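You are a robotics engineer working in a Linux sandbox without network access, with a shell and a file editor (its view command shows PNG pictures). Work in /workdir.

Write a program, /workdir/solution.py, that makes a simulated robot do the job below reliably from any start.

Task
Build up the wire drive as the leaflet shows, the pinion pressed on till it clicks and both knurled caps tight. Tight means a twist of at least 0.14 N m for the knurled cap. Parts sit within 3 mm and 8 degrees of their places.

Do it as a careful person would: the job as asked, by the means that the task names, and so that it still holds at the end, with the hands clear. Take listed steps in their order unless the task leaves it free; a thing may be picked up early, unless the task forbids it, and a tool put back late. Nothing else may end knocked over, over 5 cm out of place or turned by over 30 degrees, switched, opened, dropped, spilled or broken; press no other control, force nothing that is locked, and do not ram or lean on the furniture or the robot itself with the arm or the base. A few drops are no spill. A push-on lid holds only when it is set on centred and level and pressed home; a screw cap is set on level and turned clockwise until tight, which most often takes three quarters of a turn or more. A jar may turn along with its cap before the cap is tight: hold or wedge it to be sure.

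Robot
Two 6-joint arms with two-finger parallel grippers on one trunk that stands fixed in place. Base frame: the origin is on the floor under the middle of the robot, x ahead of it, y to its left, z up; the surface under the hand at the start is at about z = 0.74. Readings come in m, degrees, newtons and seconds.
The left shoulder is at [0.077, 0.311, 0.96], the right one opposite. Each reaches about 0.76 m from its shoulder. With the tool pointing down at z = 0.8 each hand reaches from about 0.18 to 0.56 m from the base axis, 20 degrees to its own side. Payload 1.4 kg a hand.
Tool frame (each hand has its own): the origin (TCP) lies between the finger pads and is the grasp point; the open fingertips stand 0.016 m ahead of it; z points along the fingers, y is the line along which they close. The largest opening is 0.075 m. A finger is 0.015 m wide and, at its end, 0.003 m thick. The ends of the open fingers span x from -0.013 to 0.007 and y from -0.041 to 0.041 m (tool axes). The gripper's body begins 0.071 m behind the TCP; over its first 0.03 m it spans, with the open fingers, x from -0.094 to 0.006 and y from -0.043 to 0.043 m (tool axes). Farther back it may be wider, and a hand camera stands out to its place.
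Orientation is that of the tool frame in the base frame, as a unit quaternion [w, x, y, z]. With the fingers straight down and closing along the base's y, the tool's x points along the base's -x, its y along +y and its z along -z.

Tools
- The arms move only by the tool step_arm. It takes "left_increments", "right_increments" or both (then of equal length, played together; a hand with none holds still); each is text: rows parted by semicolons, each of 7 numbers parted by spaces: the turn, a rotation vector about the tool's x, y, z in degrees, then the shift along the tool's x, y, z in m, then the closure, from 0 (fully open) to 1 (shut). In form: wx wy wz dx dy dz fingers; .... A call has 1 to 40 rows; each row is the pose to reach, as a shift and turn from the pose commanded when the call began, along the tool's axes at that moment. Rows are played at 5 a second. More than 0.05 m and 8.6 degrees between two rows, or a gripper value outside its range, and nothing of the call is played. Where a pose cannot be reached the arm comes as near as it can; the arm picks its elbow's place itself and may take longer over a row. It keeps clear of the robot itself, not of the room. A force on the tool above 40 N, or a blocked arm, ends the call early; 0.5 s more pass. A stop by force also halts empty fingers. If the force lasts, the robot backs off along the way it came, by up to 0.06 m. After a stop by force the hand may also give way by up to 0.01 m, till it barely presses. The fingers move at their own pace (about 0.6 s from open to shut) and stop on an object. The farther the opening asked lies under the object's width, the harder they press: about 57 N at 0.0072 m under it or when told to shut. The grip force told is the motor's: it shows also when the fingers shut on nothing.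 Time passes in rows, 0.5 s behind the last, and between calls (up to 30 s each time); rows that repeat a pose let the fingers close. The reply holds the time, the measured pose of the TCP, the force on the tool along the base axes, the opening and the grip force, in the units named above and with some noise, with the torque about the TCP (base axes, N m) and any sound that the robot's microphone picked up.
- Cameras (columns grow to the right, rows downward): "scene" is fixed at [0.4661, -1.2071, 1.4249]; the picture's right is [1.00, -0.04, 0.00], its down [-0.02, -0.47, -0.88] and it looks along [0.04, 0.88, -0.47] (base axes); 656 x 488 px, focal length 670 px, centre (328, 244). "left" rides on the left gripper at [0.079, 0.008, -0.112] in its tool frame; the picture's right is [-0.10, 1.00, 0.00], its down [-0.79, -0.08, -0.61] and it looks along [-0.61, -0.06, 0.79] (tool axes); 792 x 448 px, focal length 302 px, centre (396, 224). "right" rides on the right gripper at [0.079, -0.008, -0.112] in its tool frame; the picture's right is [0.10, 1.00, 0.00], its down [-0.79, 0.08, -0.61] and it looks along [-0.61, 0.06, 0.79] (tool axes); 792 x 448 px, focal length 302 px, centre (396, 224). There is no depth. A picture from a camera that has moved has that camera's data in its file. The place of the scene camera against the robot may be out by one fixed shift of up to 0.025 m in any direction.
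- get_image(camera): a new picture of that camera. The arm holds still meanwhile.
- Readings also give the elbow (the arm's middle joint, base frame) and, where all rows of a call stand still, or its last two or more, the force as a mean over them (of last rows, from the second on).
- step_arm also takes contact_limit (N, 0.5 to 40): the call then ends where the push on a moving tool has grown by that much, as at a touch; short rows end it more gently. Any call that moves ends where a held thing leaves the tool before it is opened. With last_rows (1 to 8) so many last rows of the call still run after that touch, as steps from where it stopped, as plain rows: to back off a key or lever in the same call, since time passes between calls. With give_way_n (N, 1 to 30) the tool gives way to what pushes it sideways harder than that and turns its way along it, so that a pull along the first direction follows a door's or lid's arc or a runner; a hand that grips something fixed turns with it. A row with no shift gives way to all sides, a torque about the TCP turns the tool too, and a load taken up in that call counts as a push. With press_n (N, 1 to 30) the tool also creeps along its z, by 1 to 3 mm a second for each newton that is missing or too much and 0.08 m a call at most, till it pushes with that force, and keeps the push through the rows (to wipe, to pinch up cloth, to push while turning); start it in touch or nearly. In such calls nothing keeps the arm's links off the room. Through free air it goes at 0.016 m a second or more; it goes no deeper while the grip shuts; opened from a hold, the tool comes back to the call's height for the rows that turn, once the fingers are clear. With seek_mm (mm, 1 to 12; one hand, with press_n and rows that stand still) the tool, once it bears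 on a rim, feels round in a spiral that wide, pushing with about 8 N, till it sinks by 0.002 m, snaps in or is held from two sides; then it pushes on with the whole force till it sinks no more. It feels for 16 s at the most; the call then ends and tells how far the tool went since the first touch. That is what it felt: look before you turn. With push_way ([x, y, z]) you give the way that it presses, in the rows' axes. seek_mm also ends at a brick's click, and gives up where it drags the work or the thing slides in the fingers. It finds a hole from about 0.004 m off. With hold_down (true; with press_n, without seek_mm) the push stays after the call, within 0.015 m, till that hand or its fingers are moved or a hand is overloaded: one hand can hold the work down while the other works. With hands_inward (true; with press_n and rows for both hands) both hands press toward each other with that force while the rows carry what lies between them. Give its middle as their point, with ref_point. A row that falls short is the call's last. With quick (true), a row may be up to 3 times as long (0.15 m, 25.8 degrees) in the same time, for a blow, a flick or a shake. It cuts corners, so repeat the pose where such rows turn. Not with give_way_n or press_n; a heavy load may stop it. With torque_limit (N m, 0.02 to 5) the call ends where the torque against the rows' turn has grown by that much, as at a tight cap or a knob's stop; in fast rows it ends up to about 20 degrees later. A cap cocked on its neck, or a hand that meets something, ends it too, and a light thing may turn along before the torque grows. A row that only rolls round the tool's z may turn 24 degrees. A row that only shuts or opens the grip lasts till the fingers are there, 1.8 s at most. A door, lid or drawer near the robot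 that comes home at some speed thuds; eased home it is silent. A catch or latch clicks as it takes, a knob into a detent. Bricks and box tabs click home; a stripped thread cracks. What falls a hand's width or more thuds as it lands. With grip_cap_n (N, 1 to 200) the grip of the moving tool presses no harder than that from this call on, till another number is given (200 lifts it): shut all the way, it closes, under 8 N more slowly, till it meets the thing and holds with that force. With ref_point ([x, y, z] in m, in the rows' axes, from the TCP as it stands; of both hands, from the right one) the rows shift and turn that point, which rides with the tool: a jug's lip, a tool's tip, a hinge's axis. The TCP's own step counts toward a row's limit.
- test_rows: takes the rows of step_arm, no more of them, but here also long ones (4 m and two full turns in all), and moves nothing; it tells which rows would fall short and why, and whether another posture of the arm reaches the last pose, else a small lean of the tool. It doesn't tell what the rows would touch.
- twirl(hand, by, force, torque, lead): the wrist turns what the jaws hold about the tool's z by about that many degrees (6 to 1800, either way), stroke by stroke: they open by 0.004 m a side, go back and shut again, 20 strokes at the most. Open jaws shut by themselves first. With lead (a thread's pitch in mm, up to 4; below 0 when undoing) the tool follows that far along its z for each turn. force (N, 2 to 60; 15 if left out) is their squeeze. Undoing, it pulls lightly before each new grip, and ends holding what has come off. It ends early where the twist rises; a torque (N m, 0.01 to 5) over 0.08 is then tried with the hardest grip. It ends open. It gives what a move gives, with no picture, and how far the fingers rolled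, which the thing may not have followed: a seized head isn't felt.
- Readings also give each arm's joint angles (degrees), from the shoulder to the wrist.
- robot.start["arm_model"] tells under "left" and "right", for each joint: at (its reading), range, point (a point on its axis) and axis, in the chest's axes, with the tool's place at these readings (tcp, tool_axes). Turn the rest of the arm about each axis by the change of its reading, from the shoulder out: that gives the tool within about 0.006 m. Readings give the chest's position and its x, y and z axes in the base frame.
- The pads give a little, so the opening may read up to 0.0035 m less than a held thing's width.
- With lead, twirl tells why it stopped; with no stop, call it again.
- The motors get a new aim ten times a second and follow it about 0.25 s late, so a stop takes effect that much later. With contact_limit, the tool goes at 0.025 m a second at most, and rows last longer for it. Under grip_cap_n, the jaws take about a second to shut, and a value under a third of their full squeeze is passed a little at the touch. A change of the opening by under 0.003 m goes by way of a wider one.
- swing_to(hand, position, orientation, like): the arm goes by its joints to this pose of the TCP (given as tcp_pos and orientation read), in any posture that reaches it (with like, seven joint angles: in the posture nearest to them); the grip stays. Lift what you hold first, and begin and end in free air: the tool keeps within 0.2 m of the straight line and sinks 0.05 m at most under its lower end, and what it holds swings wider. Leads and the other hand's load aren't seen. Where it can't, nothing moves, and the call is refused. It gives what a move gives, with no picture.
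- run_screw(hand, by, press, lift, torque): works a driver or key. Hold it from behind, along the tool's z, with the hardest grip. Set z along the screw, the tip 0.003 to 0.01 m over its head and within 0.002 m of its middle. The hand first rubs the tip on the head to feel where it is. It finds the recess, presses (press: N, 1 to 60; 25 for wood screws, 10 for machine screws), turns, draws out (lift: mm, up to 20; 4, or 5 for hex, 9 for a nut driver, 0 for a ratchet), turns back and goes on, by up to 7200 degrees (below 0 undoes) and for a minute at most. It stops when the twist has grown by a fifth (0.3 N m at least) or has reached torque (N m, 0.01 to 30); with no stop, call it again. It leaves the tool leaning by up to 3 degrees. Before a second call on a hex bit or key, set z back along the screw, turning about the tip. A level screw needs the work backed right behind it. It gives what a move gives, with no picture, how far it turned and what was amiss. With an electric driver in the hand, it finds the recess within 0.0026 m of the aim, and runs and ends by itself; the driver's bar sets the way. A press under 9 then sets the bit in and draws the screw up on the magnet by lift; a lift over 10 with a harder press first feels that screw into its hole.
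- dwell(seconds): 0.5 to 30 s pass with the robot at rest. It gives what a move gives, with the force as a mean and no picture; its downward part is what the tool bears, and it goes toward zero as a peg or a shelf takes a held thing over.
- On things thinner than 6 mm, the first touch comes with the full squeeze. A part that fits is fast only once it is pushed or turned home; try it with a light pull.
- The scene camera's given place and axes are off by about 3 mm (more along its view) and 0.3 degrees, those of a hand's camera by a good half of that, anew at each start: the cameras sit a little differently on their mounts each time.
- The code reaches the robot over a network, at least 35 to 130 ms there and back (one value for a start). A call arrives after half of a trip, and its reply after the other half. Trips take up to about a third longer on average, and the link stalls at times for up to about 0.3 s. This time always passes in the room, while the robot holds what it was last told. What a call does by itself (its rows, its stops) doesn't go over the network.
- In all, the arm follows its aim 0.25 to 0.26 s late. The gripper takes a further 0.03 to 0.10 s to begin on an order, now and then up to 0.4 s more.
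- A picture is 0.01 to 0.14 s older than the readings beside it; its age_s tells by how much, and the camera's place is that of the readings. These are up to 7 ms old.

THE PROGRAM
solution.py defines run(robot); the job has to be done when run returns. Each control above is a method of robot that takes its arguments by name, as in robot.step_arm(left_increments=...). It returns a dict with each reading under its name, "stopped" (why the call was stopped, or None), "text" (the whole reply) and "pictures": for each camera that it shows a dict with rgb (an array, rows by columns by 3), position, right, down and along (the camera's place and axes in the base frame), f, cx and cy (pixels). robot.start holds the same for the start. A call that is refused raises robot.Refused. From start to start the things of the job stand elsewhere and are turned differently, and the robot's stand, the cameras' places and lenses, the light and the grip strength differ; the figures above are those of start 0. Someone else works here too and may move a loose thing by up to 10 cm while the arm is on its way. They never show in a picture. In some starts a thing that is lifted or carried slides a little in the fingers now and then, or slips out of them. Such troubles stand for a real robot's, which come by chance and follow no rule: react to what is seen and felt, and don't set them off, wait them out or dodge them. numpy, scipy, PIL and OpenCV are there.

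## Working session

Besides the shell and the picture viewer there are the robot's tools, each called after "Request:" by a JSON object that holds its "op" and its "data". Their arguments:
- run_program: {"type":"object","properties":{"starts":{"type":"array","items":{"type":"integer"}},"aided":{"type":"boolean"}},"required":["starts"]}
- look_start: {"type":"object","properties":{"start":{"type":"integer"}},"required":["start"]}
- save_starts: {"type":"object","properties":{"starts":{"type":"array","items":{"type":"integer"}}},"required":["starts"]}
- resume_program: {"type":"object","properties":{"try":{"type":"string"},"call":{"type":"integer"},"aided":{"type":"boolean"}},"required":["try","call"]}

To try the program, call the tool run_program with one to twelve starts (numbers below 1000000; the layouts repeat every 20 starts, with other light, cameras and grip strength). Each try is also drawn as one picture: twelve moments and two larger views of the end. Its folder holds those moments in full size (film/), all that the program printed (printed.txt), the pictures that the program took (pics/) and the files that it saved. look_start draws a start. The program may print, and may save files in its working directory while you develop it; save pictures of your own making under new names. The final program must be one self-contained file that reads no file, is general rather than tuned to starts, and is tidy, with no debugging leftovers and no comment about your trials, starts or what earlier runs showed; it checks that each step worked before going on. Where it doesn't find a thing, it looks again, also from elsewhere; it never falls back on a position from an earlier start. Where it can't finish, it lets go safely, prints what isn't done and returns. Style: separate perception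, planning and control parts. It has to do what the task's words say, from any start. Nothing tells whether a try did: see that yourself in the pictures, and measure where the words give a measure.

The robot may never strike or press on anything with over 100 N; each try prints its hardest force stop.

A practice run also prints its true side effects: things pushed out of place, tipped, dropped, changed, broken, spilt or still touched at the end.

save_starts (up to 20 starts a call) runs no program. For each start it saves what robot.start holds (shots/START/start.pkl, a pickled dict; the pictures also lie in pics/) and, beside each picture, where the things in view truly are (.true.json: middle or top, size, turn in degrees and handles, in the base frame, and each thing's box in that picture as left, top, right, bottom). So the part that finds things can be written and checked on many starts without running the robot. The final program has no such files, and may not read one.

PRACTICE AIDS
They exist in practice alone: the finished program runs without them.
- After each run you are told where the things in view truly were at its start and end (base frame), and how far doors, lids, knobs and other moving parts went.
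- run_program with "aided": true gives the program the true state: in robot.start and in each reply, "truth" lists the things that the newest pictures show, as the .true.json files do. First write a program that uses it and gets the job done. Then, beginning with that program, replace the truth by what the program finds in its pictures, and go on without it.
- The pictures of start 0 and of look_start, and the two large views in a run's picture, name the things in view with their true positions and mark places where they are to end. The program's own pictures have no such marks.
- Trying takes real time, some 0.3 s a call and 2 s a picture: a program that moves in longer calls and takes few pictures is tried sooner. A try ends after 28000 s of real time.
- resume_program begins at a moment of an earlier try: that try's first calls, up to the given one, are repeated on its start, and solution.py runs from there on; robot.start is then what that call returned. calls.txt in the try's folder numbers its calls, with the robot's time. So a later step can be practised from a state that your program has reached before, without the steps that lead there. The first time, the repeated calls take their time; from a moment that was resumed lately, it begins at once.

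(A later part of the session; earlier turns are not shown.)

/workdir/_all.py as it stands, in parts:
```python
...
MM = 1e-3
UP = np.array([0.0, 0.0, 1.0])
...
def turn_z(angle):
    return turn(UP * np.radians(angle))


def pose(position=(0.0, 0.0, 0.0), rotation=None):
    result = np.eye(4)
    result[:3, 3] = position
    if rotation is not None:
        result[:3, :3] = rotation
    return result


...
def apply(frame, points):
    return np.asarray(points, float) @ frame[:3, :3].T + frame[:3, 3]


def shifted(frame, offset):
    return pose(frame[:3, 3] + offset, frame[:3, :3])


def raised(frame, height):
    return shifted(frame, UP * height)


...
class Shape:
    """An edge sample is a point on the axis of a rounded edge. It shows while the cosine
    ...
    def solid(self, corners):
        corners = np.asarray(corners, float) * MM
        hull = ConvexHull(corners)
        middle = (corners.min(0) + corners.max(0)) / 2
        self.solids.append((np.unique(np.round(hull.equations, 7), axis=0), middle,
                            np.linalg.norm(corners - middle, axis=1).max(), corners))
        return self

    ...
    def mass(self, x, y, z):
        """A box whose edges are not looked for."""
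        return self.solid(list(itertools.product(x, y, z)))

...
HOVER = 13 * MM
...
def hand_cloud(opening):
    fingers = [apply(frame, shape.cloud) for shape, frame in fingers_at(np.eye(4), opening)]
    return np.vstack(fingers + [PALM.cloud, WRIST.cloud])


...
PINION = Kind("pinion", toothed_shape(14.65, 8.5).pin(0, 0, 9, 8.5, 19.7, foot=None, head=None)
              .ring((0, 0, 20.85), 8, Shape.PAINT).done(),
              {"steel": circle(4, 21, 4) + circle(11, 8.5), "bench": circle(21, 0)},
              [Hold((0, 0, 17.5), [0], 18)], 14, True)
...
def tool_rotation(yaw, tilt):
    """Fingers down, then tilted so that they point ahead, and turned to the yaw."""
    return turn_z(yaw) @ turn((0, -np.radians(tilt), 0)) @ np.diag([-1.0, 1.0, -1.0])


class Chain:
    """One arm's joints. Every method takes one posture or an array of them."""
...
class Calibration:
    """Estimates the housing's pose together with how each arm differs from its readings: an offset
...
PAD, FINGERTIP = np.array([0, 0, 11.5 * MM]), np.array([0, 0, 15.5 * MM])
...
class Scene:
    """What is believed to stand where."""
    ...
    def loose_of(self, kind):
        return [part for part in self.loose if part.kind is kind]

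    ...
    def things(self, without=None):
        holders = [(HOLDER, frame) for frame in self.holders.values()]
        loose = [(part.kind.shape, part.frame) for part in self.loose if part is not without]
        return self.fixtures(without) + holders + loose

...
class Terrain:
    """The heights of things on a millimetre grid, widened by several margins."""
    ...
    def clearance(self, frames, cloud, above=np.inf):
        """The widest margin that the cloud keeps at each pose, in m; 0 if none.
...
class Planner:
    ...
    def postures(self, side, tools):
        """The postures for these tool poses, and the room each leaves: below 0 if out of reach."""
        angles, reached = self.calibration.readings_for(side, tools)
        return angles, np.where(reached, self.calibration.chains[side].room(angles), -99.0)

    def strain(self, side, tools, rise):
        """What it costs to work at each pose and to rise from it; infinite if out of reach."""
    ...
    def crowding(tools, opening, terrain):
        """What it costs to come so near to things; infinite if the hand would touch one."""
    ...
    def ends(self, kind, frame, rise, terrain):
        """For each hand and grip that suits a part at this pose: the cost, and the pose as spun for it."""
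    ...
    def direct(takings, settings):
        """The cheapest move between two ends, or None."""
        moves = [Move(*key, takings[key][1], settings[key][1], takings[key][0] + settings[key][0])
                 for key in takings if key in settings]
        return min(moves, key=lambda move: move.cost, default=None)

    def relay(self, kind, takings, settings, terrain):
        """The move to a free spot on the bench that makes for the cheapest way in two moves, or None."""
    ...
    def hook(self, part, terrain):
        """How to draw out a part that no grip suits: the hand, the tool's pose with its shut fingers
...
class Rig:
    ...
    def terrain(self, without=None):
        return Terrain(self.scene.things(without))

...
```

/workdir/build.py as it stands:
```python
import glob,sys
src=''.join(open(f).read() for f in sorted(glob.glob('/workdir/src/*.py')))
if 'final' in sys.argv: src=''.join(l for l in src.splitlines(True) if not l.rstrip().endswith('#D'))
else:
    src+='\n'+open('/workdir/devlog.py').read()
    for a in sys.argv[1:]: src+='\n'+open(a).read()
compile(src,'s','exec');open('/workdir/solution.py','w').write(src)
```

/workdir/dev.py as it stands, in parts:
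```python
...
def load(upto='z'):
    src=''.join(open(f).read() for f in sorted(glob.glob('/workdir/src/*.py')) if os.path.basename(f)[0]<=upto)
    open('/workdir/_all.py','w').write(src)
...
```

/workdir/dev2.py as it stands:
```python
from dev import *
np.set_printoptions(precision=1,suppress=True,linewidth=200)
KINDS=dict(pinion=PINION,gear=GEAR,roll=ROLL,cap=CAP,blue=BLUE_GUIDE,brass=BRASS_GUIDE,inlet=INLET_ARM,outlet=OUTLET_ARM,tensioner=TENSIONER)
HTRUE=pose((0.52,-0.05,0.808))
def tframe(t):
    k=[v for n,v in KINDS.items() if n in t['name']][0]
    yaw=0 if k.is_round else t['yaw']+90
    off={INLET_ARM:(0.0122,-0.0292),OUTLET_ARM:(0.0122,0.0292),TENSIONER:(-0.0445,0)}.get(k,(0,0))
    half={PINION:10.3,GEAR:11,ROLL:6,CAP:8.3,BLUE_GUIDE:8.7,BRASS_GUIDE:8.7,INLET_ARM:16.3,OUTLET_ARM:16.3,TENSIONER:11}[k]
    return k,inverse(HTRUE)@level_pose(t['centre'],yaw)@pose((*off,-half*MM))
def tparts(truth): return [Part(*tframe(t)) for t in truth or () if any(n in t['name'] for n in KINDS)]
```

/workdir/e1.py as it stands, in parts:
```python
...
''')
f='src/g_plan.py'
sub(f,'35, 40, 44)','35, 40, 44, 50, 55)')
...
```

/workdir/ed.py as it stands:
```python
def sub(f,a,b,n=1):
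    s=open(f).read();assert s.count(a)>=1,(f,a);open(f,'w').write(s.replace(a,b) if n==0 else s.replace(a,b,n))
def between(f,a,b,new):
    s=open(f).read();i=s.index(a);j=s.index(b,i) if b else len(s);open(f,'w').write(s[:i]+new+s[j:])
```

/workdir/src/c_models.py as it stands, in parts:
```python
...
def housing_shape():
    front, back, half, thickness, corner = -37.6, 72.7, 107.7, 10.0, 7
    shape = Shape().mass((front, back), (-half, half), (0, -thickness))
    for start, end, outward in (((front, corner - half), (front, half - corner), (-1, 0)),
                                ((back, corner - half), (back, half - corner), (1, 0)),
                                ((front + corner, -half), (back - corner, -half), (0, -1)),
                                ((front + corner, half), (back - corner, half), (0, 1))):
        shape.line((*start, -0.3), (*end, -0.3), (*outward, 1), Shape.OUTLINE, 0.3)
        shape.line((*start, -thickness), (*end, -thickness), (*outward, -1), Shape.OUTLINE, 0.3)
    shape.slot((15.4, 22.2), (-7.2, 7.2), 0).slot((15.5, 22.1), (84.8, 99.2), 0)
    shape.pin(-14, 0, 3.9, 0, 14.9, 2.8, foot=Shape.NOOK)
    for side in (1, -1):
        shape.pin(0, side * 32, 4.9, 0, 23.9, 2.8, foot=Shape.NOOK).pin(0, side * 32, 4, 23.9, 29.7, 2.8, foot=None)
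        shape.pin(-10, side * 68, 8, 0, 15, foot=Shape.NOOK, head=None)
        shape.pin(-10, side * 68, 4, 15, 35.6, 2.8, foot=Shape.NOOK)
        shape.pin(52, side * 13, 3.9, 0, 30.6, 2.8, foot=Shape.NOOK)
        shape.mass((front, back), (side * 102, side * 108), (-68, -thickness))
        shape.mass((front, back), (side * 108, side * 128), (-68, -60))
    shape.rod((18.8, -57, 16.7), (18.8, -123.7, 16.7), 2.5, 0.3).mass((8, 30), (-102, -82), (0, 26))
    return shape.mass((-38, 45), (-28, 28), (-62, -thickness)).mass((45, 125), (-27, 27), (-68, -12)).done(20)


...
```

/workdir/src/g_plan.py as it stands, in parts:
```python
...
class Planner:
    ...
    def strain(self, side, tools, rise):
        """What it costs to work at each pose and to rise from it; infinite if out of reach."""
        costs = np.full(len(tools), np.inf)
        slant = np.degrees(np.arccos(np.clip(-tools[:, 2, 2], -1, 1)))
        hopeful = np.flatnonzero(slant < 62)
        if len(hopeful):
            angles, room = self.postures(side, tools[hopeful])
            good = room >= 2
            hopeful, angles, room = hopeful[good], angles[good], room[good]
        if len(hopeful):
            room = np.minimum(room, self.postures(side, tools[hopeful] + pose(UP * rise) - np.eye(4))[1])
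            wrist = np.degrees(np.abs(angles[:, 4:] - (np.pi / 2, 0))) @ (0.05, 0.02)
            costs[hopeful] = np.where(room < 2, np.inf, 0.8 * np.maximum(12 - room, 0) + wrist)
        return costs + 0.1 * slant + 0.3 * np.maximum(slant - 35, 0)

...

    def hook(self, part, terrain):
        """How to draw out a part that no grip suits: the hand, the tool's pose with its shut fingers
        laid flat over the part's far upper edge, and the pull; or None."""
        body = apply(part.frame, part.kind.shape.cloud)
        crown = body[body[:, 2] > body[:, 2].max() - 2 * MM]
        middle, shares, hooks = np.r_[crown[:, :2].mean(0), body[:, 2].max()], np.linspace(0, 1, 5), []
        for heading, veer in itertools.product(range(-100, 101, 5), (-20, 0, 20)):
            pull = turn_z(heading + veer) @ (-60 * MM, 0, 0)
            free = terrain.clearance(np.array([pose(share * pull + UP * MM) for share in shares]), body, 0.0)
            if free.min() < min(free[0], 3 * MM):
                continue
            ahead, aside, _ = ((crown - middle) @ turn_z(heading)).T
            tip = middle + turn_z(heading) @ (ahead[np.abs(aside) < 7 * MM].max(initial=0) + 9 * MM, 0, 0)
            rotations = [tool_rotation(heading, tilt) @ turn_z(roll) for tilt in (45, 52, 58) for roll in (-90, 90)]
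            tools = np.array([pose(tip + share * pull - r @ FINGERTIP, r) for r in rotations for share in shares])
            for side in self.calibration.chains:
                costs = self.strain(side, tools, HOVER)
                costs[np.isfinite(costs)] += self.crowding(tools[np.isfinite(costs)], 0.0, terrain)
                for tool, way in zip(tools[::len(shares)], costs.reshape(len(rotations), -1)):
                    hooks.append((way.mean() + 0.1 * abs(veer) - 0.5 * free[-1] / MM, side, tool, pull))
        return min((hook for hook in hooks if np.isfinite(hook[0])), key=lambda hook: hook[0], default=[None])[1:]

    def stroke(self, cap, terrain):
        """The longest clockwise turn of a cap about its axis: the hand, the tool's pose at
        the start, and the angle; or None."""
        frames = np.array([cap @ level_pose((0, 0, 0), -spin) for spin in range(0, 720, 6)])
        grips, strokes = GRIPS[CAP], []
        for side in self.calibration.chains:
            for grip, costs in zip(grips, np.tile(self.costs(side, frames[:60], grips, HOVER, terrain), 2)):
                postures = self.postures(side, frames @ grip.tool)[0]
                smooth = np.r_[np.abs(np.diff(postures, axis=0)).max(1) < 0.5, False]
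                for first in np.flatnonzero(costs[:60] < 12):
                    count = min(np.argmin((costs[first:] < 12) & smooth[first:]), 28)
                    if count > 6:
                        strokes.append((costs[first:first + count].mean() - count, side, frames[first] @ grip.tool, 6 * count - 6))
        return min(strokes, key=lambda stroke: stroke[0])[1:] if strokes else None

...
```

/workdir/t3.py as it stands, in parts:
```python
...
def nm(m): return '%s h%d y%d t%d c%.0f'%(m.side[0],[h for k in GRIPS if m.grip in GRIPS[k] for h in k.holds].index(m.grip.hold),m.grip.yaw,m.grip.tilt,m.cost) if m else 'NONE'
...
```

```bash
cd /workdir && cat ts.py t3.py kv.py res.py && ls runs | tail -30
```

```text
"""offline survey test on kept pictures: ts.py run..."""
from kv import *
import _all
def rigfor(run):
    class Rb: pass
    r=Rb();r.start=pickle.load(open(glob.glob('runs/'+run)[0]+'/start.pkl','rb'));return Job(r)
if __name__=='__main__':
  V='-v' in sys.argv
  for dd in sorted(sum([glob.glob('runs/'+a) for a in sys.argv[1:] if a[0]!='-'],[])):
    run=dd[5:];job=rigfor(run);D=[kload(run,i) for i in range(1,13)];t=time.time()
    if V:_all.log=print
    seen={}
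    for i,d in enumerate(D):
        job.rig.calibration.__dict__.update(D[5 if i<6 else 11]['cal']);h=job.rig.hands[d['side']];h.gap=d['gap'];h.mount=d['mount']
        if V: print('pic',i+1)
        job.surveyor.take_stock(h,d['picture'],job.rig.calibration.tools(h.side,d['angles']))
        seen.update({(x['name'],tuple(x['centre'])):x for x in d['truth']})
    _all.log=lambda *a:None
    T=tparts(seen.values());o=[];L=list(job.scene.loose)
    for p in T:
        m=[q for q in L if q.is_like(p)]
        if m: L.remove(m[0]);e=distance_between(p.kind.spun_like(m[0].frame,p.frame),p.frame);o.append('%s %.2f'%(p.kind.name[:3],m[0].score)+(' !%.0f/%.0f'%(e[0]*1e3,e[1]) if e[0]>0.007 or e[1]>4 else ''))
        else: o.append('MISSED %s %s'%(p.kind.name,mm(p.frame[:2,3])))
    print(run,'%.0fs'%(time.time()-t),len(T),', '.join(o),['FALSE %s %.2f %s'%(q.kind.name,q.score,mm(q.frame[:2,3])) for q in L],flush=True)
from dev2 import *
L=pickle.load(open('layouts.pkl','rb'));start=pickle.load(open('runs/007_start0/start.pkl','rb'))
C=Calibration({s:Chain(start,s) for s in('left','right')});C.housing=HTRUE;P=Planner(C)
def nm(m): return '%s h%d y%d t%d c%.0f'%(m.side[0],[h for k in GRIPS if m.grip in GRIPS[k] for h in k.holds].index(m.grip.hold),m.grip.yaw,m.grip.tilt,m.cost) if m else 'NONE'
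for n in map(int,sys.argv[1:]):
    S=Scene();S.loose=tparts(L[n]);S.holders={p.kind:p.frame for p in S.loose if p.kind.rest};o=[];t=time.time()
    for kind,pos in STEPS:
        seat=pose(np.array(pos)*MM);opts=[]
        for p in S.loose:
            if p.kind is kind:
                T=Terrain(S.things(p));a,b=P.ends(kind,p.frame,p.rise,T),P.ends(kind,seat,kind.entry+HOVER,T);opts.append((P.direct(a,b),p,a,b,T))
        if not opts: continue
        m,p,a,b,T=min(opts,key=lambda x:x[0].cost if x[0] else 999)
        s=kind.name.split()[0][:3]+kind.name.split()[-1][:1]+':'+nm(m)
        if not m or m.cost>30:
            s+=' (%d/%d relay %s)'%(len(a),len(b),nm(P.relay(kind,a,b,T)))
        o.append(s);S.loose.remove(p);p.frame=seat;S.fitted.append(p)
    print(n,'%.0fs'%(time.time()-t),' | '.join(o))
"""kv.py run n n n ... [-o overlay] [-f full] [-c x,y,z crop at point] : contact sheet of kept pictures"""
from dev2 import *
import _all
_all.log=lambda *a:None;_all.mm=lambda v:np.round(np.asarray(v)*1e3,1);_all.mmd=lambda a,b:'';_all.keep=lambda *a:None;_all.truly=lambda *a:'';_all.clock=lambda:''
mm=_all.mm
def mmd(a,b):
    s=np.r_[b[:3,3]-a[:3,3],turn_vector(b@inverse(a))];return '[%.1f %.1f %.1f|%.1f %.1f %.1f]'%(*s[:3]*1e3,*np.degrees(s[3:]))
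KN={k.name:k for k,_ in STEPS}
def kload(run,n):
    d=pickle.load(open(glob.glob(f'/workdir/runs/{run}')[0]+f'/k{int(n):03d}.pkl','rb'))
    d['picture']['rgb']=cv2.imdecode(d['picture']['rgb'],cv2.IMREAD_COLOR);return d
def kscene(d):
    S=Scene();S.loose=[Part(KN[n],f,s) for n,f,s in d['loose']];S.fitted=[Part(KN[n],f) for n,f in d['fitted']];S.holders={KN[n]:f for n,f in d['holders'].items()};return S
def kview(d,things=()):
    T=d['tool'];return View(d['picture'],T@d['mount'],[(s,f,1.2*MM) for s,f in fingers_at(T,d['gap'])+[(PALM,T)]+list(things)])
if __name__=='__main__':
    a=sys.argv[1:];over='-o' in a;full='-f' in a;at=[np.array(eval(x[2:]))*MM for x in a if x.startswith('-c')];sc=([int(x[2:]) for x in a if x.startswith('-s')]+[3])[0]
    a=[x for x in a if x[0]!='-'];ims=[];run=None
    for x in a:
        if '_' in x: run=x;continue
        d=kload(run,x);v=kview(d)
        items=[]
        if over:
            items=[t for t in kscene(d).things() if t[0] is not HOLDER]
            if d['load']: items.append((KN[d['load']].shape,d['tool']@d['held']))
        if full: im=draw(v,items,1)
        else:
            im=draw(v,items,sc);c=v.project(at[0] if at else apply(d['tool'],[0,0,0.018]));cx,cy=int((792-c[0])*sc),int((448-c[1])*sc)
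            im=np.pad(im,((240,240),(320,320),(0,0)));cx=np.clip(cx,0,792*sc);cy=np.clip(cy,0,448*sc);im=im[cy+30:cy+450,cx+40:cx+600].copy()
        ims.append(label(im,f'{run} {x}'))
    sheet(ims,min(2 if full else 3,len(ims)),'/workdir/v/a.png')
"""res.py run pic exp.py : builds a solution that restores the state at that picture and calls experiment(job,hand)"""
import sys,pickle,base64,subprocess
run,n,exp=sys.argv[1:4]
d=pickle.load(open(f'runs/{run}/k{int(n):03d}.pkl','rb'));d.pop('picture')
try: st=pickle.load(open(f'runs/{run}/start.pkl','rb'))
except Exception: raise
st={k:st[k] for k in ('arm_model','chest position','chest axes')}
open('_res.py','w').write(f'''
import base64
def _run(robot):
    d,st=pickle.loads(base64.b64decode({base64.b64encode(pickle.dumps((d,st)))!r}))
    KN={{k.name:k for k,_ in STEPS}}
    r=robot.r.step_arm(**{{d['side']+'_increments':'0 0 0 0 0 0 %f'%(1-d['opening']/FULL_OPENING)}})
    fake=dict(position=[0,0,0],right=[1,0,0],down=[0,1,0],along=[0,0,1])
    robot.start={{**r,**st,'pictures':dict(left=fake,right=fake)}};ff=Hand.find_fingers;Hand.find_fingers=lambda *a:None
    job=Job(robot);Hand.find_fingers=ff;job.rig.calibration.__dict__.update(d['cal']);S=job.scene
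    S.loose=[Part(KN[n],f,s,0.25) for n,f,s in d['loose']];S.fitted=[Part(KN[n],f) for n,f in d['fitted']];S.holders={{KN[n]:f for n,f in d['holders'].items()}}
    for s,h in job.rig.hands.items(): h.__dict__.update(d['hands'][s])
    h=job.rig.active=job.rig.hands[d['side']];h.correction=d['correction'];_calls[0]=d['call']+1
    if d['load']: h.load=Part(KN[d['load']],d['tool']@d['held']);h.held=d['held'];h.hold=h.load.kind.holds[d['hold']]
    pickle.dump({{**pickle.load(open('start.pkl','rb')),**st}},open('start.pkl','wb'))
    experiment(job,h)
''')
subprocess.run(['python','build.py','_res.py',exp]);print('resume',run,'call',d['call'])
010_start0
010_start6
011_start0
011_start6
012_start1
012_start11
012_start3
012_start9
013_start1
013_start14
014_start0
014_start6
015_start0
015_start9
016_start0
017_start0
018_start0
018_start3
018_start8
019_start5
020_start17
020_start2
021_start19
021_start5
022_start19
022_start5
023_start5
024_start5
025_start5
026_start5
```

```bash
cd /workdir && export OMP_NUM_THREADS=1 OPENBLAS_NUM_THREADS=1; python build.py; (timeout 500 python ts.py '018*' > /tmp/ts18.out 2>&1 &) ; timeout 500 python ts.py '020*' > /tmp/ts20.out 2>&1; sleep 30; cat /tmp/ts18.out /tmp/ts20.out
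```

```text
018_start0 43s 13 bra 0.49, blu 0.58, dri 0.73 !7/0, fee 0.76, inl 0.79, ten 0.45, dri 0.63, fee 0.72, out 0.72, ten 0.65, pin 0.68, knu 0.82, knu 0.84 []
018_start3 35s 13 bra 0.45, blu 0.54, dri 0.75, fee 0.75, inl 0.74, ten 0.47, dri 0.75, fee 0.67, out 0.74, ten 0.65, pin 0.70, knu 0.84, knu 0.85 []
020_start17 40s 13 bra 0.49, blu 0.58, dri 0.72, inl 0.70, ten 0.37, dri 0.73, out 0.73, ten 0.48, pin 0.62, knu 0.84, knu 0.83, fee 0.56, fee 0.73 []
020_start2 38s 13 bra 0.40, blu 0.55, dri 0.74, fee 0.74, inl 0.73, ten 0.29, dri 0.72, fee 0.51, out 0.77, ten 0.67, pin 0.62, knu 0.87, knu 0.87 []
```

```bash
cd /workdir && export OMP_NUM_THREADS=1 OPENBLAS_NUM_THREADS=1; cat /tmp/ts18.out | tail -1; python - <<'E'
from ed import *
sub('t3.py',"""            s+=' (%d/%d relay %s)'%(len(a),len(b),nm(P.relay(kind,a,b,T)))
""","""            r=P.relay(kind,a,b,T);s+=' (%d/%d relay %s)'%(len(a),len(b),nm(r))
            if not m and not r:
                t1=time.time();h=P.hook(p,T);s+=' HOOK %s %.0fs'%(h and (h[0],np.round(h[1][:3,3]*1e3),np.round(h[1][:3,2],2),np.round(h[2]*1e3)),time.time()-t1)
                if h:
                    p.frame=shifted(p.frame,h[2]*0.75);a=P.ends(kind,p.frame,p.rise,T);s+=' then %s %s'%(nm(P.direct(a,b)),nm(P.relay(kind,a,b,T)))
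""")
E
(timeout 550 python t3.py 4 13 18 > /tmp/a.out 2>&1 &); timeout 550 python t3.py 5 19 1 > /tmp/b.out 2>&1; sleep 20; cat /tmp/a.out /tmp/b.out
```

```text
018_start8 37s 13 bra 0.48, blu 0.53, dri 0.72, fee 0.67, inl 0.72, ten 0.42, dri 0.63, fee 0.45, out 0.69, ten 0.47, pin 0.66, knu 0.84, knu 0.82 []
4 17s pinp:r h0 y0 t25 c5 | drig:l h0 y0 t25 c5 | drig:l h0 y0 t35 c7 | feer:l h0 y0 t25 c6 | feer:l h0 y0 t35 c7 | blug:r h0 y0 t35 c9 | brag:r h1 y0 t25 c12 | knuc:l h0 y0 t25 c5 | knuc:l h0 y0 t35 c7 | inla:NONE (0/14 relay NONE) HOOK ('right', array([122., -79., -24.]), array([ 0.4,  0.6, -0.7]), array([-16., -58.,   0.])) 1s then r h2 y45 t30 c16 r h2 y45 t25 c30 | outa:r h0 y0 t25 c13 | tent:r h0 y0 t35 c12 | tent:r h1 y60 t20 c14
13 12s pinp:r h0 y0 t20 c4 | drig:l h0 y0 t25 c5 | drig:l h0 y0 t35 c7 | feer:l h0 y0 t25 c6 | feer:l h0 y0 t35 c7 | blug:r h0 y0 t35 c9 | brag:r h1 y0 t25 c12 | knuc:l h0 y0 t25 c5 | knuc:l h0 y0 t35 c7 | inla:r h0 y0 t35 c15 | outa:r h0 y0 t55 c36 (1/15 relay r h0 y0 t55 c52) | tent:r h0 y0 t35 c11 | tent:r h1 y60 t8 c12
18 10s pinp:r h0 y0 t14 c3 | drig:r h0 y0 t20 c5 | drig:l h0 y0 t35 c7 | feer:l h0 y0 t25 c6 | feer:l h0 y0 t35 c7 | blug:r h0 y0 t35 c9 | brag:r h1 y0 t25 c12 | knuc:l h0 y0 t25 c5 | knuc:l h0 y0 t35 c7 | inla:r h0 y0 t35 c15 | outa:r h0 y0 t50 c27 | tent:r h0 y0 t35 c12 | tent:r h0 y0 t25 c9
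5 13s pinp:NONE (0/20 relay NONE) HOOK [] 1s | drig:r h0 y0 t25 c5 | drig:l h0 y0 t35 c7 | feer:l h0 y0 t30 c7 | feer:l h0 y0 t35 c8 | blug:r h0 y0 t35 c9 | brag:r h1 y0 t25 c12 | knuc:l h0 y0 t25 c5 | knuc:l h0 y0 t40 c11 | inla:r h0 y0 t35 c15 | outa:r h0 y0 t25 c13 | tent:r h0 y0 t35 c12 | tent:r h0 y0 t25 c9
19 14s pinp:NONE (0/20 relay NONE) HOOK [] 1s | drig:r h0 y0 t25 c5 | drig:r h0 y0 t30 c6 | feer:l h0 y0 t25 c6 | feer:l h0 y0 t35 c9 | blug:r h0 y0 t35 c9 | brag:r h1 y0 t25 c12 | knuc:l h0 y0 t25 c5 | knuc:l h0 y0 t35 c7 | inla:r h0 y0 t35 c15 | outa:r h0 y0 t40 c19 | tent:r h0 y0 t35 c12 | tent:r h0 y0 t25 c9
1 10s pinp:r h0 y0 t-10 c7 | drig:l h0 y0 t25 c5 | drig:l h0 y0 t35 c7 | feer:l h0 y0 t25 c6 | feer:l h0 y0 t35 c7 | blug:r h0 y0 t35 c9 | brag:r h1 y0 t25 c12 | knuc:l h0 y0 t25 c5 | knuc:l h0 y0 t35 c7 | inla:r h2 y45 t30 c15 | outa:r h0 y0 t30 c14 | tent:r h0 y0 t35 c11 | tent:r h1 y60 t8 c12
```

```bash
cd /workdir && export OMP_NUM_THREADS=1 OPENBLAS_NUM_THREADS=1; cat exp_drag2.py | head -50; cat > t21.py <<'E'
from dev2 import *
L=pickle.load(open('layouts.pkl','rb'));start=pickle.load(open('runs/007_start0/start.pkl','rb'))
C=Calibration({s:Chain(start,s) for s in('left','right')});C.housing=HTRUE;P=Planner(C)
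for n in (5,19):
    S=Scene();S.loose=tparts(L[n]);S.holders={p.kind:p.frame for p in S.loose if p.kind.rest}
    part=S.loose_of(PINION)[0];terrain=Terrain(S.things(part));print(n,part.frame[:3,3]*1e3,[(p.kind.name,np.round(p.frame[:2,3]*1e3)) for p in S.loose if np.linalg.norm(p.middle-part.middle)<0.15])
    body = apply(part.frame, part.kind.shape.cloud)
    crown = body[body[:, 2] > body[:, 2].max() - 2 * MM]
    middle, shares, hooks = np.r_[crown[:, :2].mean(0), body[:, 2].max()], np.linspace(0, 1, 5), []
    for heading, veer in itertools.product(range(-100, 101, 10), (-20, 0, 20)):
            pull = turn_z(heading + veer) @ (-60 * MM, 0, 0)
            free = terrain.clearance(np.array([pose(share * pull + UP * MM) for share in shares]), body, 0.0)
            if free.min() < min(free[0], 3 * MM):
                continue
            ahead, aside, _ = ((crown - middle) @ turn_z(heading)).T
            tip = middle + turn_z(heading) @ (ahead[np.abs(aside) < 7 * MM].max(initial=0) + 9 * MM, 0, 0)
            rotations = [tool_rotation(heading, tilt) @ turn_z(roll) for tilt in (45, 52, 58) for roll in (-90, 90)]
            tools = np.array([pose(tip + share * pull - r @ FINGERTIP, r) for r in rotations for share in shares])
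            for side in C.chains:
                costs = P.strain(side, tools, HOVER)
                cr = P.crowding(tools, 0.0, terrain)
                if np.isfinite(costs).any(): print(heading,veer,side[0],' '.join(''.join('x' if np.isinf(a) else 'c' if np.isinf(b) else '.' for a,b in zip(x,y)) for x,y in zip(costs.reshape(6,-1),cr.reshape(6,-1))))
E
python t21.py
```

```text
def experiment(job,hand):
    rig=job.rig;L=job.surveyor;part=job.scene.loose_of(PINION)[0]
    R=tool_rotation(-70,57)@turn_z(-90);tip=np.array([0,3*np.sign(-R[2,1]),15.5])*MM
    T=pose(part.frame[:3,3]+np.array([7,-15,17.5])*MM-R@tip,R);c=hand.correction
    hand.line(raised(T,9*MM),raised(T,0),pace=2*MM,onward=True)
    for dz in (3,6):
        hand.line(raised(T,-dz*MM));log('at',dz,mmd(T,hand.tool),hand.force)
    for k in (1,2,3,4):
        hand.line(shifted(T,np.array([0*k,12*k,-6])*MM),pace=2*MM);log('at',mmd(T,hand.tool),hand.force)
        L.observe(hand);hand.correction=c;log('DRAG',truly(PINION,part.frame))
    hand.line(raised(hand.tool,25*MM));L.look_out(hand,L.LOOKOUTS[-1]);log('DRAG',truly(PINION,part.frame))
5 [ 91.   76.  -68.3] [('pinion', array([91., 76.]))]
-70 -20 l xxxxx xxxxx c.... xxxxx c.... xxxxx
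19 [ 95.   68.  -68.3] [('pinion', array([95., 68.]))]
-70 -20 l xxxxx xxxxx x.... xxxxx c.... xxxxx
```

```bash
cd /workdir && export OMP_NUM_THREADS=1 OPENBLAS_NUM_THREADS=1; cat > t21.py <<'E'
from dev2 import *
L=pickle.load(open('layouts.pkl','rb'));start=pickle.load(open('runs/007_start0/start.pkl','rb'))
C=Calibration({s:Chain(start,s) for s in('left','right')});C.housing=HTRUE;P=Planner(C)
cloud=hand_cloud(0.0)
for n in (5,19):
    S=Scene();S.loose=tparts(L[n]);S.holders={p.kind:p.frame for p in S.loose if p.kind.rest}
    part=S.loose_of(PINION)[0];terrain=Terrain(S.things(part));print(n,part.frame[:3,3]*1e3)
    top=part.frame[:3,3]+UP*20.85*MM
    for roll in (-90,-70,-110,90):
      print('roll',roll)
      for tilt in (48,52,56,60,64,68):
        o=[]
        for heading in range(-85,-45,5):
            r=tool_rotation(heading,tilt)@turn_z(roll);tip=top+turn_z(heading)@(17*MM,0,0)
            T=pose(tip-r@FINGERTIP,r)[None]
            room=P.postures('left',T)[1][0];up=P.postures('left',[raised(T[0],HOVER)])[1][0]
            o.append('%4.0f/%3.0f c%2.0f'%(room,up,terrain.clearance(T,cloud,0.8*MM)[0]*1e3))
        print(tilt,' | '.join(o))
E
python t21.py
```

```text
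5 [ 91.   76.  -68.3]
roll -90
48  -99/-99 c 6 |  -99/-99 c 4 |  -99/-99 c 1 |   -2/ -1 c 0 |   14/ 14 c 0 |   23/ 24 c 0 |   30/ 31 c 0 |   36/ 36 c 0
52  -99/-99 c 6 |  -99/-99 c 4 |  -99/-99 c 1 |    8/  9 c 0 |   20/ 21 c 0 |   29/ 29 c 0 |   35/ 36 c 0 |   41/ 41 c 0
56  -99/-99 c 6 |  -99/-99 c 4 |   -4/ -3 c 1 |   14/ 15 c 0 |   25/ 26 c 0 |   33/ 33 c 0 |   39/ 40 c 0 |   44/ 45 c 0
60  -99/-99 c 6 |  -99/-99 c 4 |    5/  6 c 1 |   19/ 20 c 0 |   29/ 30 c 0 |   36/ 37 c 0 |   42/ 43 c 0 |   47/ 47 c 0
64  -99/-99 c 6 |  -99/-99 c 4 |   10/ 11 c 2 |   23/ 24 c 0 |   32/ 33 c 0 |   39/ 40 c 0 |   45/ 45 c 0 |   45/ 45 c 0
68  -99/-99 c 0 |  -99/ -6 c 0 |   14/ 16 c 0 |   25/ 27 c 0 |   34/ 35 c 0 |   40/ 42 c 0 |   46/ 46 c 0 |   43/ 43 c 0
roll -70
48  -99/-99 c 4 |  -99/-99 c 3 |  -99/-99 c 1 |   -8/ -8 c 0 |   10/ 10 c 0 |   20/ 20 c 0 |   27/ 27 c 0 |   33/ 33 c 0
52  -99/-99 c 3 |  -99/-99 c 2 |  -99/-99 c 0 |    6/  6 c 0 |   18/ 18 c 0 |   26/ 27 c 0 |   33/ 33 c 0 |   38/ 39 c 0
56  -99/-99 c 2 |  -99/-99 c 0 |   -5/ -4 c 0 |   14/ 14 c 0 |   24/ 24 c 0 |   31/ 32 c 0 |   38/ 38 c 0 |   43/ 43 c 0
60  -99/-99 c 1 |  -99/-99 c 0 |    5/  6 c 0 |   19/ 20 c 0 |   28/ 29 c 0 |   35/ 36 c 0 |   41/ 42 c 0 |   46/ 47 c 0
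64  -99/-99 c 0 |  -99/-99 c 0 |   11/ 12 c 0 |   23/ 24 c 0 |   32/ 33 c 0 |   39/ 39 c 0 |   44/ 45 c 0 |   49/ 50 c 0
68  -99/-99 c 0 |   -4/ -1 c 0 |   16/ 17 c 0 |   27/ 28 c 0 |   34/ 35 c 0 |   41/ 42 c 0 |   46/ 47 c 0 |   49/ 52 c 0
roll -110
48  -99/-99 c 2 |  -99/-99 c 0 |  -99/-99 c 0 |    7/-99 c 0 |   20/ 20 c 0 |   28/ 29 c 0 |   35/ 35 c 0 |  -99/-99 c 0
52  -99/-99 c 2 |  -99/-99 c 0 |  -99/-99 c 0 |  -99/-99 c 0 |   25/ 25 c 0 |   33/ 33 c 0 |  -99/-99 c 0 |  -99/-99 c 0
56  -99/-99 c 0 |  -99/-99 c 0 |  -99/-99 c 0 |  -99/-99 c 0 |  -99/-99 c 0 |  -99/-99 c 0 |  -99/-99 c 0 |  -99/-99 c 0
60  -99/-99 c 0 |  -99/-99 c 0 |  -99/-99 c 0 |  -99/-99 c 0 |  -99/-99 c 0 |  -99/-99 c 0 |  -99/-99 c 0 |  -99/-99 c 0
64  -99/-99 c 0 |  -99/-99 c 0 |  -99/-99 c 0 |  -99/-99 c 0 |  -99/-99 c 0 |  -99/-99 c 0 |  -99/-99 c 0 |  -99/-99 c 0
68  -99/-99 c 0 |  -99/-99 c 0 |  -99/-99 c 0 |  -99/-99 c 0 |  -99/-99 c 0 |  -99/-99 c 0 |  -99/-99 c 0 |  -99/-99 c 0
roll 90
48  -94/-94 c 0 | -101/-101 c 0 | -108/-108 c 0 | -114/-114 c 0 | -120/-120 c 0 | -125/-125 c 0 | -130/-130 c 0 | -135/-135 c 0
52  -95/-95 c 0 | -103/-103 c 0 | -110/-110 c 0 | -116/-116 c 0 | -121/-121 c 0 | -127/-127 c 0 | -132/-132 c 0 | -136/-136 c 0
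56  -97/-97 c 0 | -105/-105 c 0 | -112/-112 c 0 | -118/-118 c 0 | -123/-123 c 0 | -128/-128 c 0 | -133/-133 c 0 | -137/-137 c 0
60  -99/-99 c 0 | -107/-107 c 0 | -114/-114 c 0 | -120/-120 c 0 | -126/-126 c 0 | -130/-130 c 0 | -135/-135 c 0 | -139/-139 c 0
64 -102/-102 c 0 | -110/-110 c 0 | -117/-117 c 0 | -123/-123 c 0 | -128/-128 c 0 | -132/-132 c 0 | -136/-136 c 0 | -140/-140 c 0
68 -105/-105 c 0 | -114/-114 c 0 | -121/-121 c 0 | -126/-126 c 0 | -131/-131 c 0 | -135/-135 c 0 | -138/-138 c 0 | -142/-142 c 0
19 [ 95.   68.  -68.3]
roll -90
48  -99/-99 c10 |  -99/-99 c 6 |  -99/-99 c 3 |  -99/-99 c 0 |    9/  9 c 0 |   19/ 20 c 0 |   27/ 27 c 0 |   33/ 33 c 0
52  -99/-99 c10 |  -99/-99 c 6 |  -99/-99 c 3 |    2/  2 c 0 |   16/ 17 c 0 |   25/ 26 c 0 |   32/ 33 c 0 |   38/ 38 c 0
56  -99/-99 c10 |  -99/-99 c 6 |  -99/-99 c 3 |   10/ 11 c 0 |   21/ 22 c 0 |   30/ 30 c 0 |   36/ 37 c 0 |   42/ 42 c 0
60  -99/-99 c10 |  -99/-99 c 6 |   -3/ -1 c 3 |   15/ 16 c 0 |   26/ 26 c 0 |   33/ 34 c 0 |   40/ 40 c 0 |   45/ 46 c 0
64  -99/-99 c10 |  -99/-99 c 6 |    5/  6 c 3 |   19/ 20 c 0 |   29/ 30 c 0 |   36/ 37 c 0 |   42/ 43 c 0 |   44/ 44 c 0
68  -99/-99 c 0 |  -99/-99 c 0 |    9/ 11 c 0 |   22/ 23 c 0 |   31/ 32 c 0 |   38/ 39 c 0 |   44/ 45 c 0 |   42/ 42 c 0
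roll -70
48  -99/-99 c 6 |  -99/-99 c 6 |  -99/-99 c 4 |  -99/-99 c 2 |    4/  4 c 0 |   16/ 16 c 0 |   24/ 24 c 0 |   30/ 30 c 0
52  -99/-99 c 6 |  -99/-99 c 6 |  -99/-99 c 3 |   -1/ -1 c 0 |   14/ 14 c 0 |   23/ 23 c 0 |   30/ 30 c 0 |   35/ 36 c 0
56  -99/-99 c 6 |  -99/-99 c 4 |  -99/-99 c 1 |    9/  9 c 0 |   20/ 21 c 0 |   28/ 29 c 0 |   35/ 35 c 0 |   40/ 40 c 0
60  -99/-99 c 4 |  -99/-99 c 2 |   -2/ -1 c 0 |   15/ 16 c 0 |   25/ 26 c 0 |   33/ 33 c 0 |   39/ 39 c 0 |   44/ 44 c 0
64  -99/-99 c 4 |  -99/-99 c 1 |    6/  7 c 0 |   20/ 21 c 0 |   29/ 30 c 0 |   36/ 37 c 0 |   42/ 42 c 0 |   46/ 47 c 0
68  -99/-99 c 0 |  -99/-99 c 0 |   11/ 13 c 0 |   23/ 24 c 0 |   32/ 33 c 0 |   38/ 39 c 0 |   44/ 45 c 0 |   48/ 49 c 0
roll -110
48  -99/-99 c 4 |  -99/-99 c 0 |  -99/-99 c 0 |  -99/-99 c 0 |   16/-99 c 0 |   25/-99 c 0 |  -99/-99 c 0 |  -99/-99 c 0
52  -99/-99 c 4 |  -99/-99 c 1 |  -99/-99 c 0 |  -99/-99 c 0 |  -99/-99 c 0 |  -99/-99 c 0 |  -99/-99 c 0 |  -99/-99 c 0
56  -99/-99 c 0 |  -99/-99 c 0 |  -99/-99 c 0 |  -99/-99 c 0 |  -99/-99 c 0 |  -99/-99 c 0 |  -99/-99 c 0 |  -99/-99 c 0
60  -99/-99 c 0 |  -99/-99 c 0 |  -99/-99 c 0 |  -99/-99 c 0 |  -99/-99 c 0 |  -99/-99 c 0 |  -99/-99 c 0 |  -99/-99 c 0
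64  -99/-99 c 0 |  -99/-99 c 0 |  -99/-99 c 0 |  -99/-99 c 0 |  -99/-99 c 0 |  -99/-99 c 0 |  -99/-99 c 0 |  -99/-99 c 0
68  -99/-99 c 0 |  -99/-99 c 0 |  -99/-99 c 0 |  -99/-99 c 0 |  -99/-99 c 0 |  -99/-99 c 0 |  -99/-99 c 0 |  -99/-99 c 0
roll 90
48  -95/-95 c 0 | -102/-102 c 0 | -109/-109 c 0 | -115/-115 c 0 | -121/-121 c 0 | -126/-126 c 0 | -131/-131 c 0 | -136/-136 c 0
52  -96/-96 c 0 | -104/-104 c 0 | -110/-110 c 0 | -116/-116 c 0 | -122/-122 c 0 | -127/-127 c 0 | -132/-132 c 0 | -137/-137 c 0
56  -98/-98 c 0 | -105/-105 c 0 | -112/-112 c 0 | -118/-118 c 0 | -124/-124 c 0 | -129/-129 c 0 | -133/-133 c 0 | -138/-138 c 0
60 -100/-100 c 0 | -108/-108 c 0 | -115/-115 c 0 | -121/-121 c 0 | -126/-126 c 0 | -131/-131 c 0 | -135/-135 c 0 | -139/-139 c 0
64 -103/-103 c 0 | -111/-111 c 0 | -118/-118 c 0 | -124/-124 c 0 | -129/-129 c 0 | -133/-133 c 0 | -137/-137 c 0 | -140/-140 c 0
68 -106/-106 c 0 | -115/-115 c 0 | -121/-121 c 0 | -127/-127 c 0 | -131/-131 c 0 | -135/-135 c 0 | -139/-139 c 0 | -142/-142 c 0
```

```bash
cd /workdir && export OMP_NUM_THREADS=1 OPENBLAS_NUM_THREADS=1; python - <<'E'
from ed import *
sub('src/c_models.py',"""    shape = Shape().mass((front, back), (-half, half), (0, -thickness))
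""","""    outline = [(x, side * y) for side in (1, -1) for x, y in
               ((front, half - 4), (front + 4, half), (back - 4, half), (back, half - 4))]
    shape = Shape().solid([(x, y, z) for x, y in outline for z in (0, -thickness)])
""")
sub('src/g_plan.py',"slant < 62","slant < 65")
between('src/g_plan.py',"    def hook(self","    def stroke(",'''    def hook(self, part, terrain):
        """How to draw out a part that no grip suits: the hand, the tool's pose with its shut fingers
        laid flat over the part's far upper edge, and the pull; or None."""
        body = apply(part.frame, part.kind.shape.cloud)
        crown = body[body[:, 2] > body[:, 2].max() - 2 * MM]
        middle, shares, hooks = np.r_[crown[:, :2].mean(0), body[:, 2].max()], np.linspace(0, 1, 5), []
        for heading, veer, offset in itertools.product(range(-100, 101, 4), (-20, 0, 20), (-5 * MM, 0, 5 * MM)):
            pull = turn_z(heading + veer) @ (-60 * MM, 0, 0)
            free = terrain.clearance(np.array([pose(share * pull + UP * MM) for share in shares]), body, 0.0)
            if free.min() < min(free[0], 3 * MM):
                continue
            ahead, aside, _ = ((crown - middle) @ turn_z(heading)).T
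            tip = middle + turn_z(heading) @ (ahead[np.abs(aside) < 7 * MM].max(initial=0) + 9 * MM, offset, 0)
            rotations = [tool_rotation(heading, tilt) @ turn_z(roll) for tilt in (45, 52, 58, 63) for roll in (-90, 90)]
            tools = np.array([pose(tip + share * pull - r @ FINGERTIP, r) for r in rotations for share in shares])
            crowding = np.maximum(4 - terrain.clearance(tools, hand_cloud(0.0), 0.8 * MM) / MM, 0)
            for side in self.calibration.chains:
                costs = self.strain(side, tools, HOVER) + np.where(crowding < 3.5, 6 * crowding, np.inf)
                for tool, way in zip(tools[::len(shares)], costs.reshape(len(rotations), -1)):
                    hooks.append((way.mean() + 0.1 * abs(veer) + 0.4 * (abs(offset) - free[-1]) / MM, side, tool, pull))
        return min((hook for hook in hooks if np.isfinite(hook[0])), key=lambda hook: hook[0], default=[None])[1:]

''')
E
cat dev2.py | head -20; python build.py; (timeout 550 python t3.py 4 > /tmp/a.out 2>&1 &); timeout 550 python t3.py 5 19 > /tmp/b.out 2>&1; cat /tmp/a.out /tmp/b.out
```

```text
from dev import *
np.set_printoptions(precision=1,suppress=True,linewidth=200)
KINDS=dict(pinion=PINION,gear=GEAR,roll=ROLL,cap=CAP,blue=BLUE_GUIDE,brass=BRASS_GUIDE,inlet=INLET_ARM,outlet=OUTLET_ARM,tensioner=TENSIONER)
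HTRUE=pose((0.52,-0.05,0.808))
def tframe(t):
    k=[v for n,v in KINDS.items() if n in t['name']][0]
    yaw=0 if k.is_round else t['yaw']+90
    off={INLET_ARM:(0.0122,-0.0292),OUTLET_ARM:(0.0122,0.0292),TENSIONER:(-0.0445,0)}.get(k,(0,0))
    half={PINION:10.3,GEAR:11,ROLL:6,CAP:8.3,BLUE_GUIDE:8.7,BRASS_GUIDE:8.7,INLET_ARM:16.3,OUTLET_ARM:16.3,TENSIONER:11}[k]
    return k,inverse(HTRUE)@level_pose(t['centre'],yaw)@pose((*off,-half*MM))
def tparts(truth): return [Part(*tframe(t)) for t in truth or () if any(n in t['name'] for n in KINDS)]
4 22s pinp:r h0 y0 t25 c5 | drig:l h0 y0 t25 c5 | drig:l h0 y0 t35 c7 | feer:l h0 y0 t25 c6 | feer:l h0 y0 t35 c7 | blug:r h0 y0 t35 c9 | brag:r h1 y0 t25 c12 | knuc:l h0 y0 t25 c5 | knuc:l h0 y0 t35 c7 | inla:NONE (0/14 relay NONE) HOOK ('right', array([123., -80., -24.]), array([ 0.4,  0.6, -0.7]), array([-19., -57.,   0.])) 7s then r h2 y45 t30 c16 r h2 y45 t25 c30 | outa:r h0 y0 t25 c13 | tent:r h0 y0 t35 c12 | tent:r h1 y60 t20 c14
5 17s pinp:NONE (0/20 relay NONE) HOOK ('left', array([ 97.,  74., -42.]), array([ 0.3, -0.8, -0.5]), array([ 2., 60.,  0.])) 3s then l h0 y0 t40 c13 l h0 y0 t40 c20 | drig:r h0 y0 t25 c5 | drig:l h0 y0 t35 c7 | feer:l h0 y0 t30 c7 | feer:l h0 y0 t35 c8 | blug:r h0 y0 t35 c9 | brag:r h1 y0 t25 c12 | knuc:l h0 y0 t25 c5 | knuc:l h0 y0 t40 c11 | inla:r h0 y0 t35 c15 | outa:r h0 y0 t25 c13 | tent:r h0 y0 t35 c12 | tent:r h0 y0 t25 c9
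19 18s pinp:NONE (0/20 relay NONE) HOOK ('left', array([102.,  65., -39.]), array([ 0.3, -0.7, -0.6]), array([-2., 60.,  0.])) 3s then l h0 y0 t40 c23 l h0 y0 t40 c30 | drig:r h0 y0 t25 c5 | drig:r h0 y0 t30 c6 | feer:l h0 y0 t25 c6 | feer:l h0 y0 t35 c9 | blug:r h0 y0 t35 c9 | brag:r h1 y0 t25 c12 | knuc:l h0 y0 t25 c5 | knuc:l h0 y0 t35 c7 | inla:r h0 y0 t35 c15 | outa:r h0 y0 t40 c19 | tent:r h0 y0 t35 c12 | tent:r h0 y0 t25 c9
```

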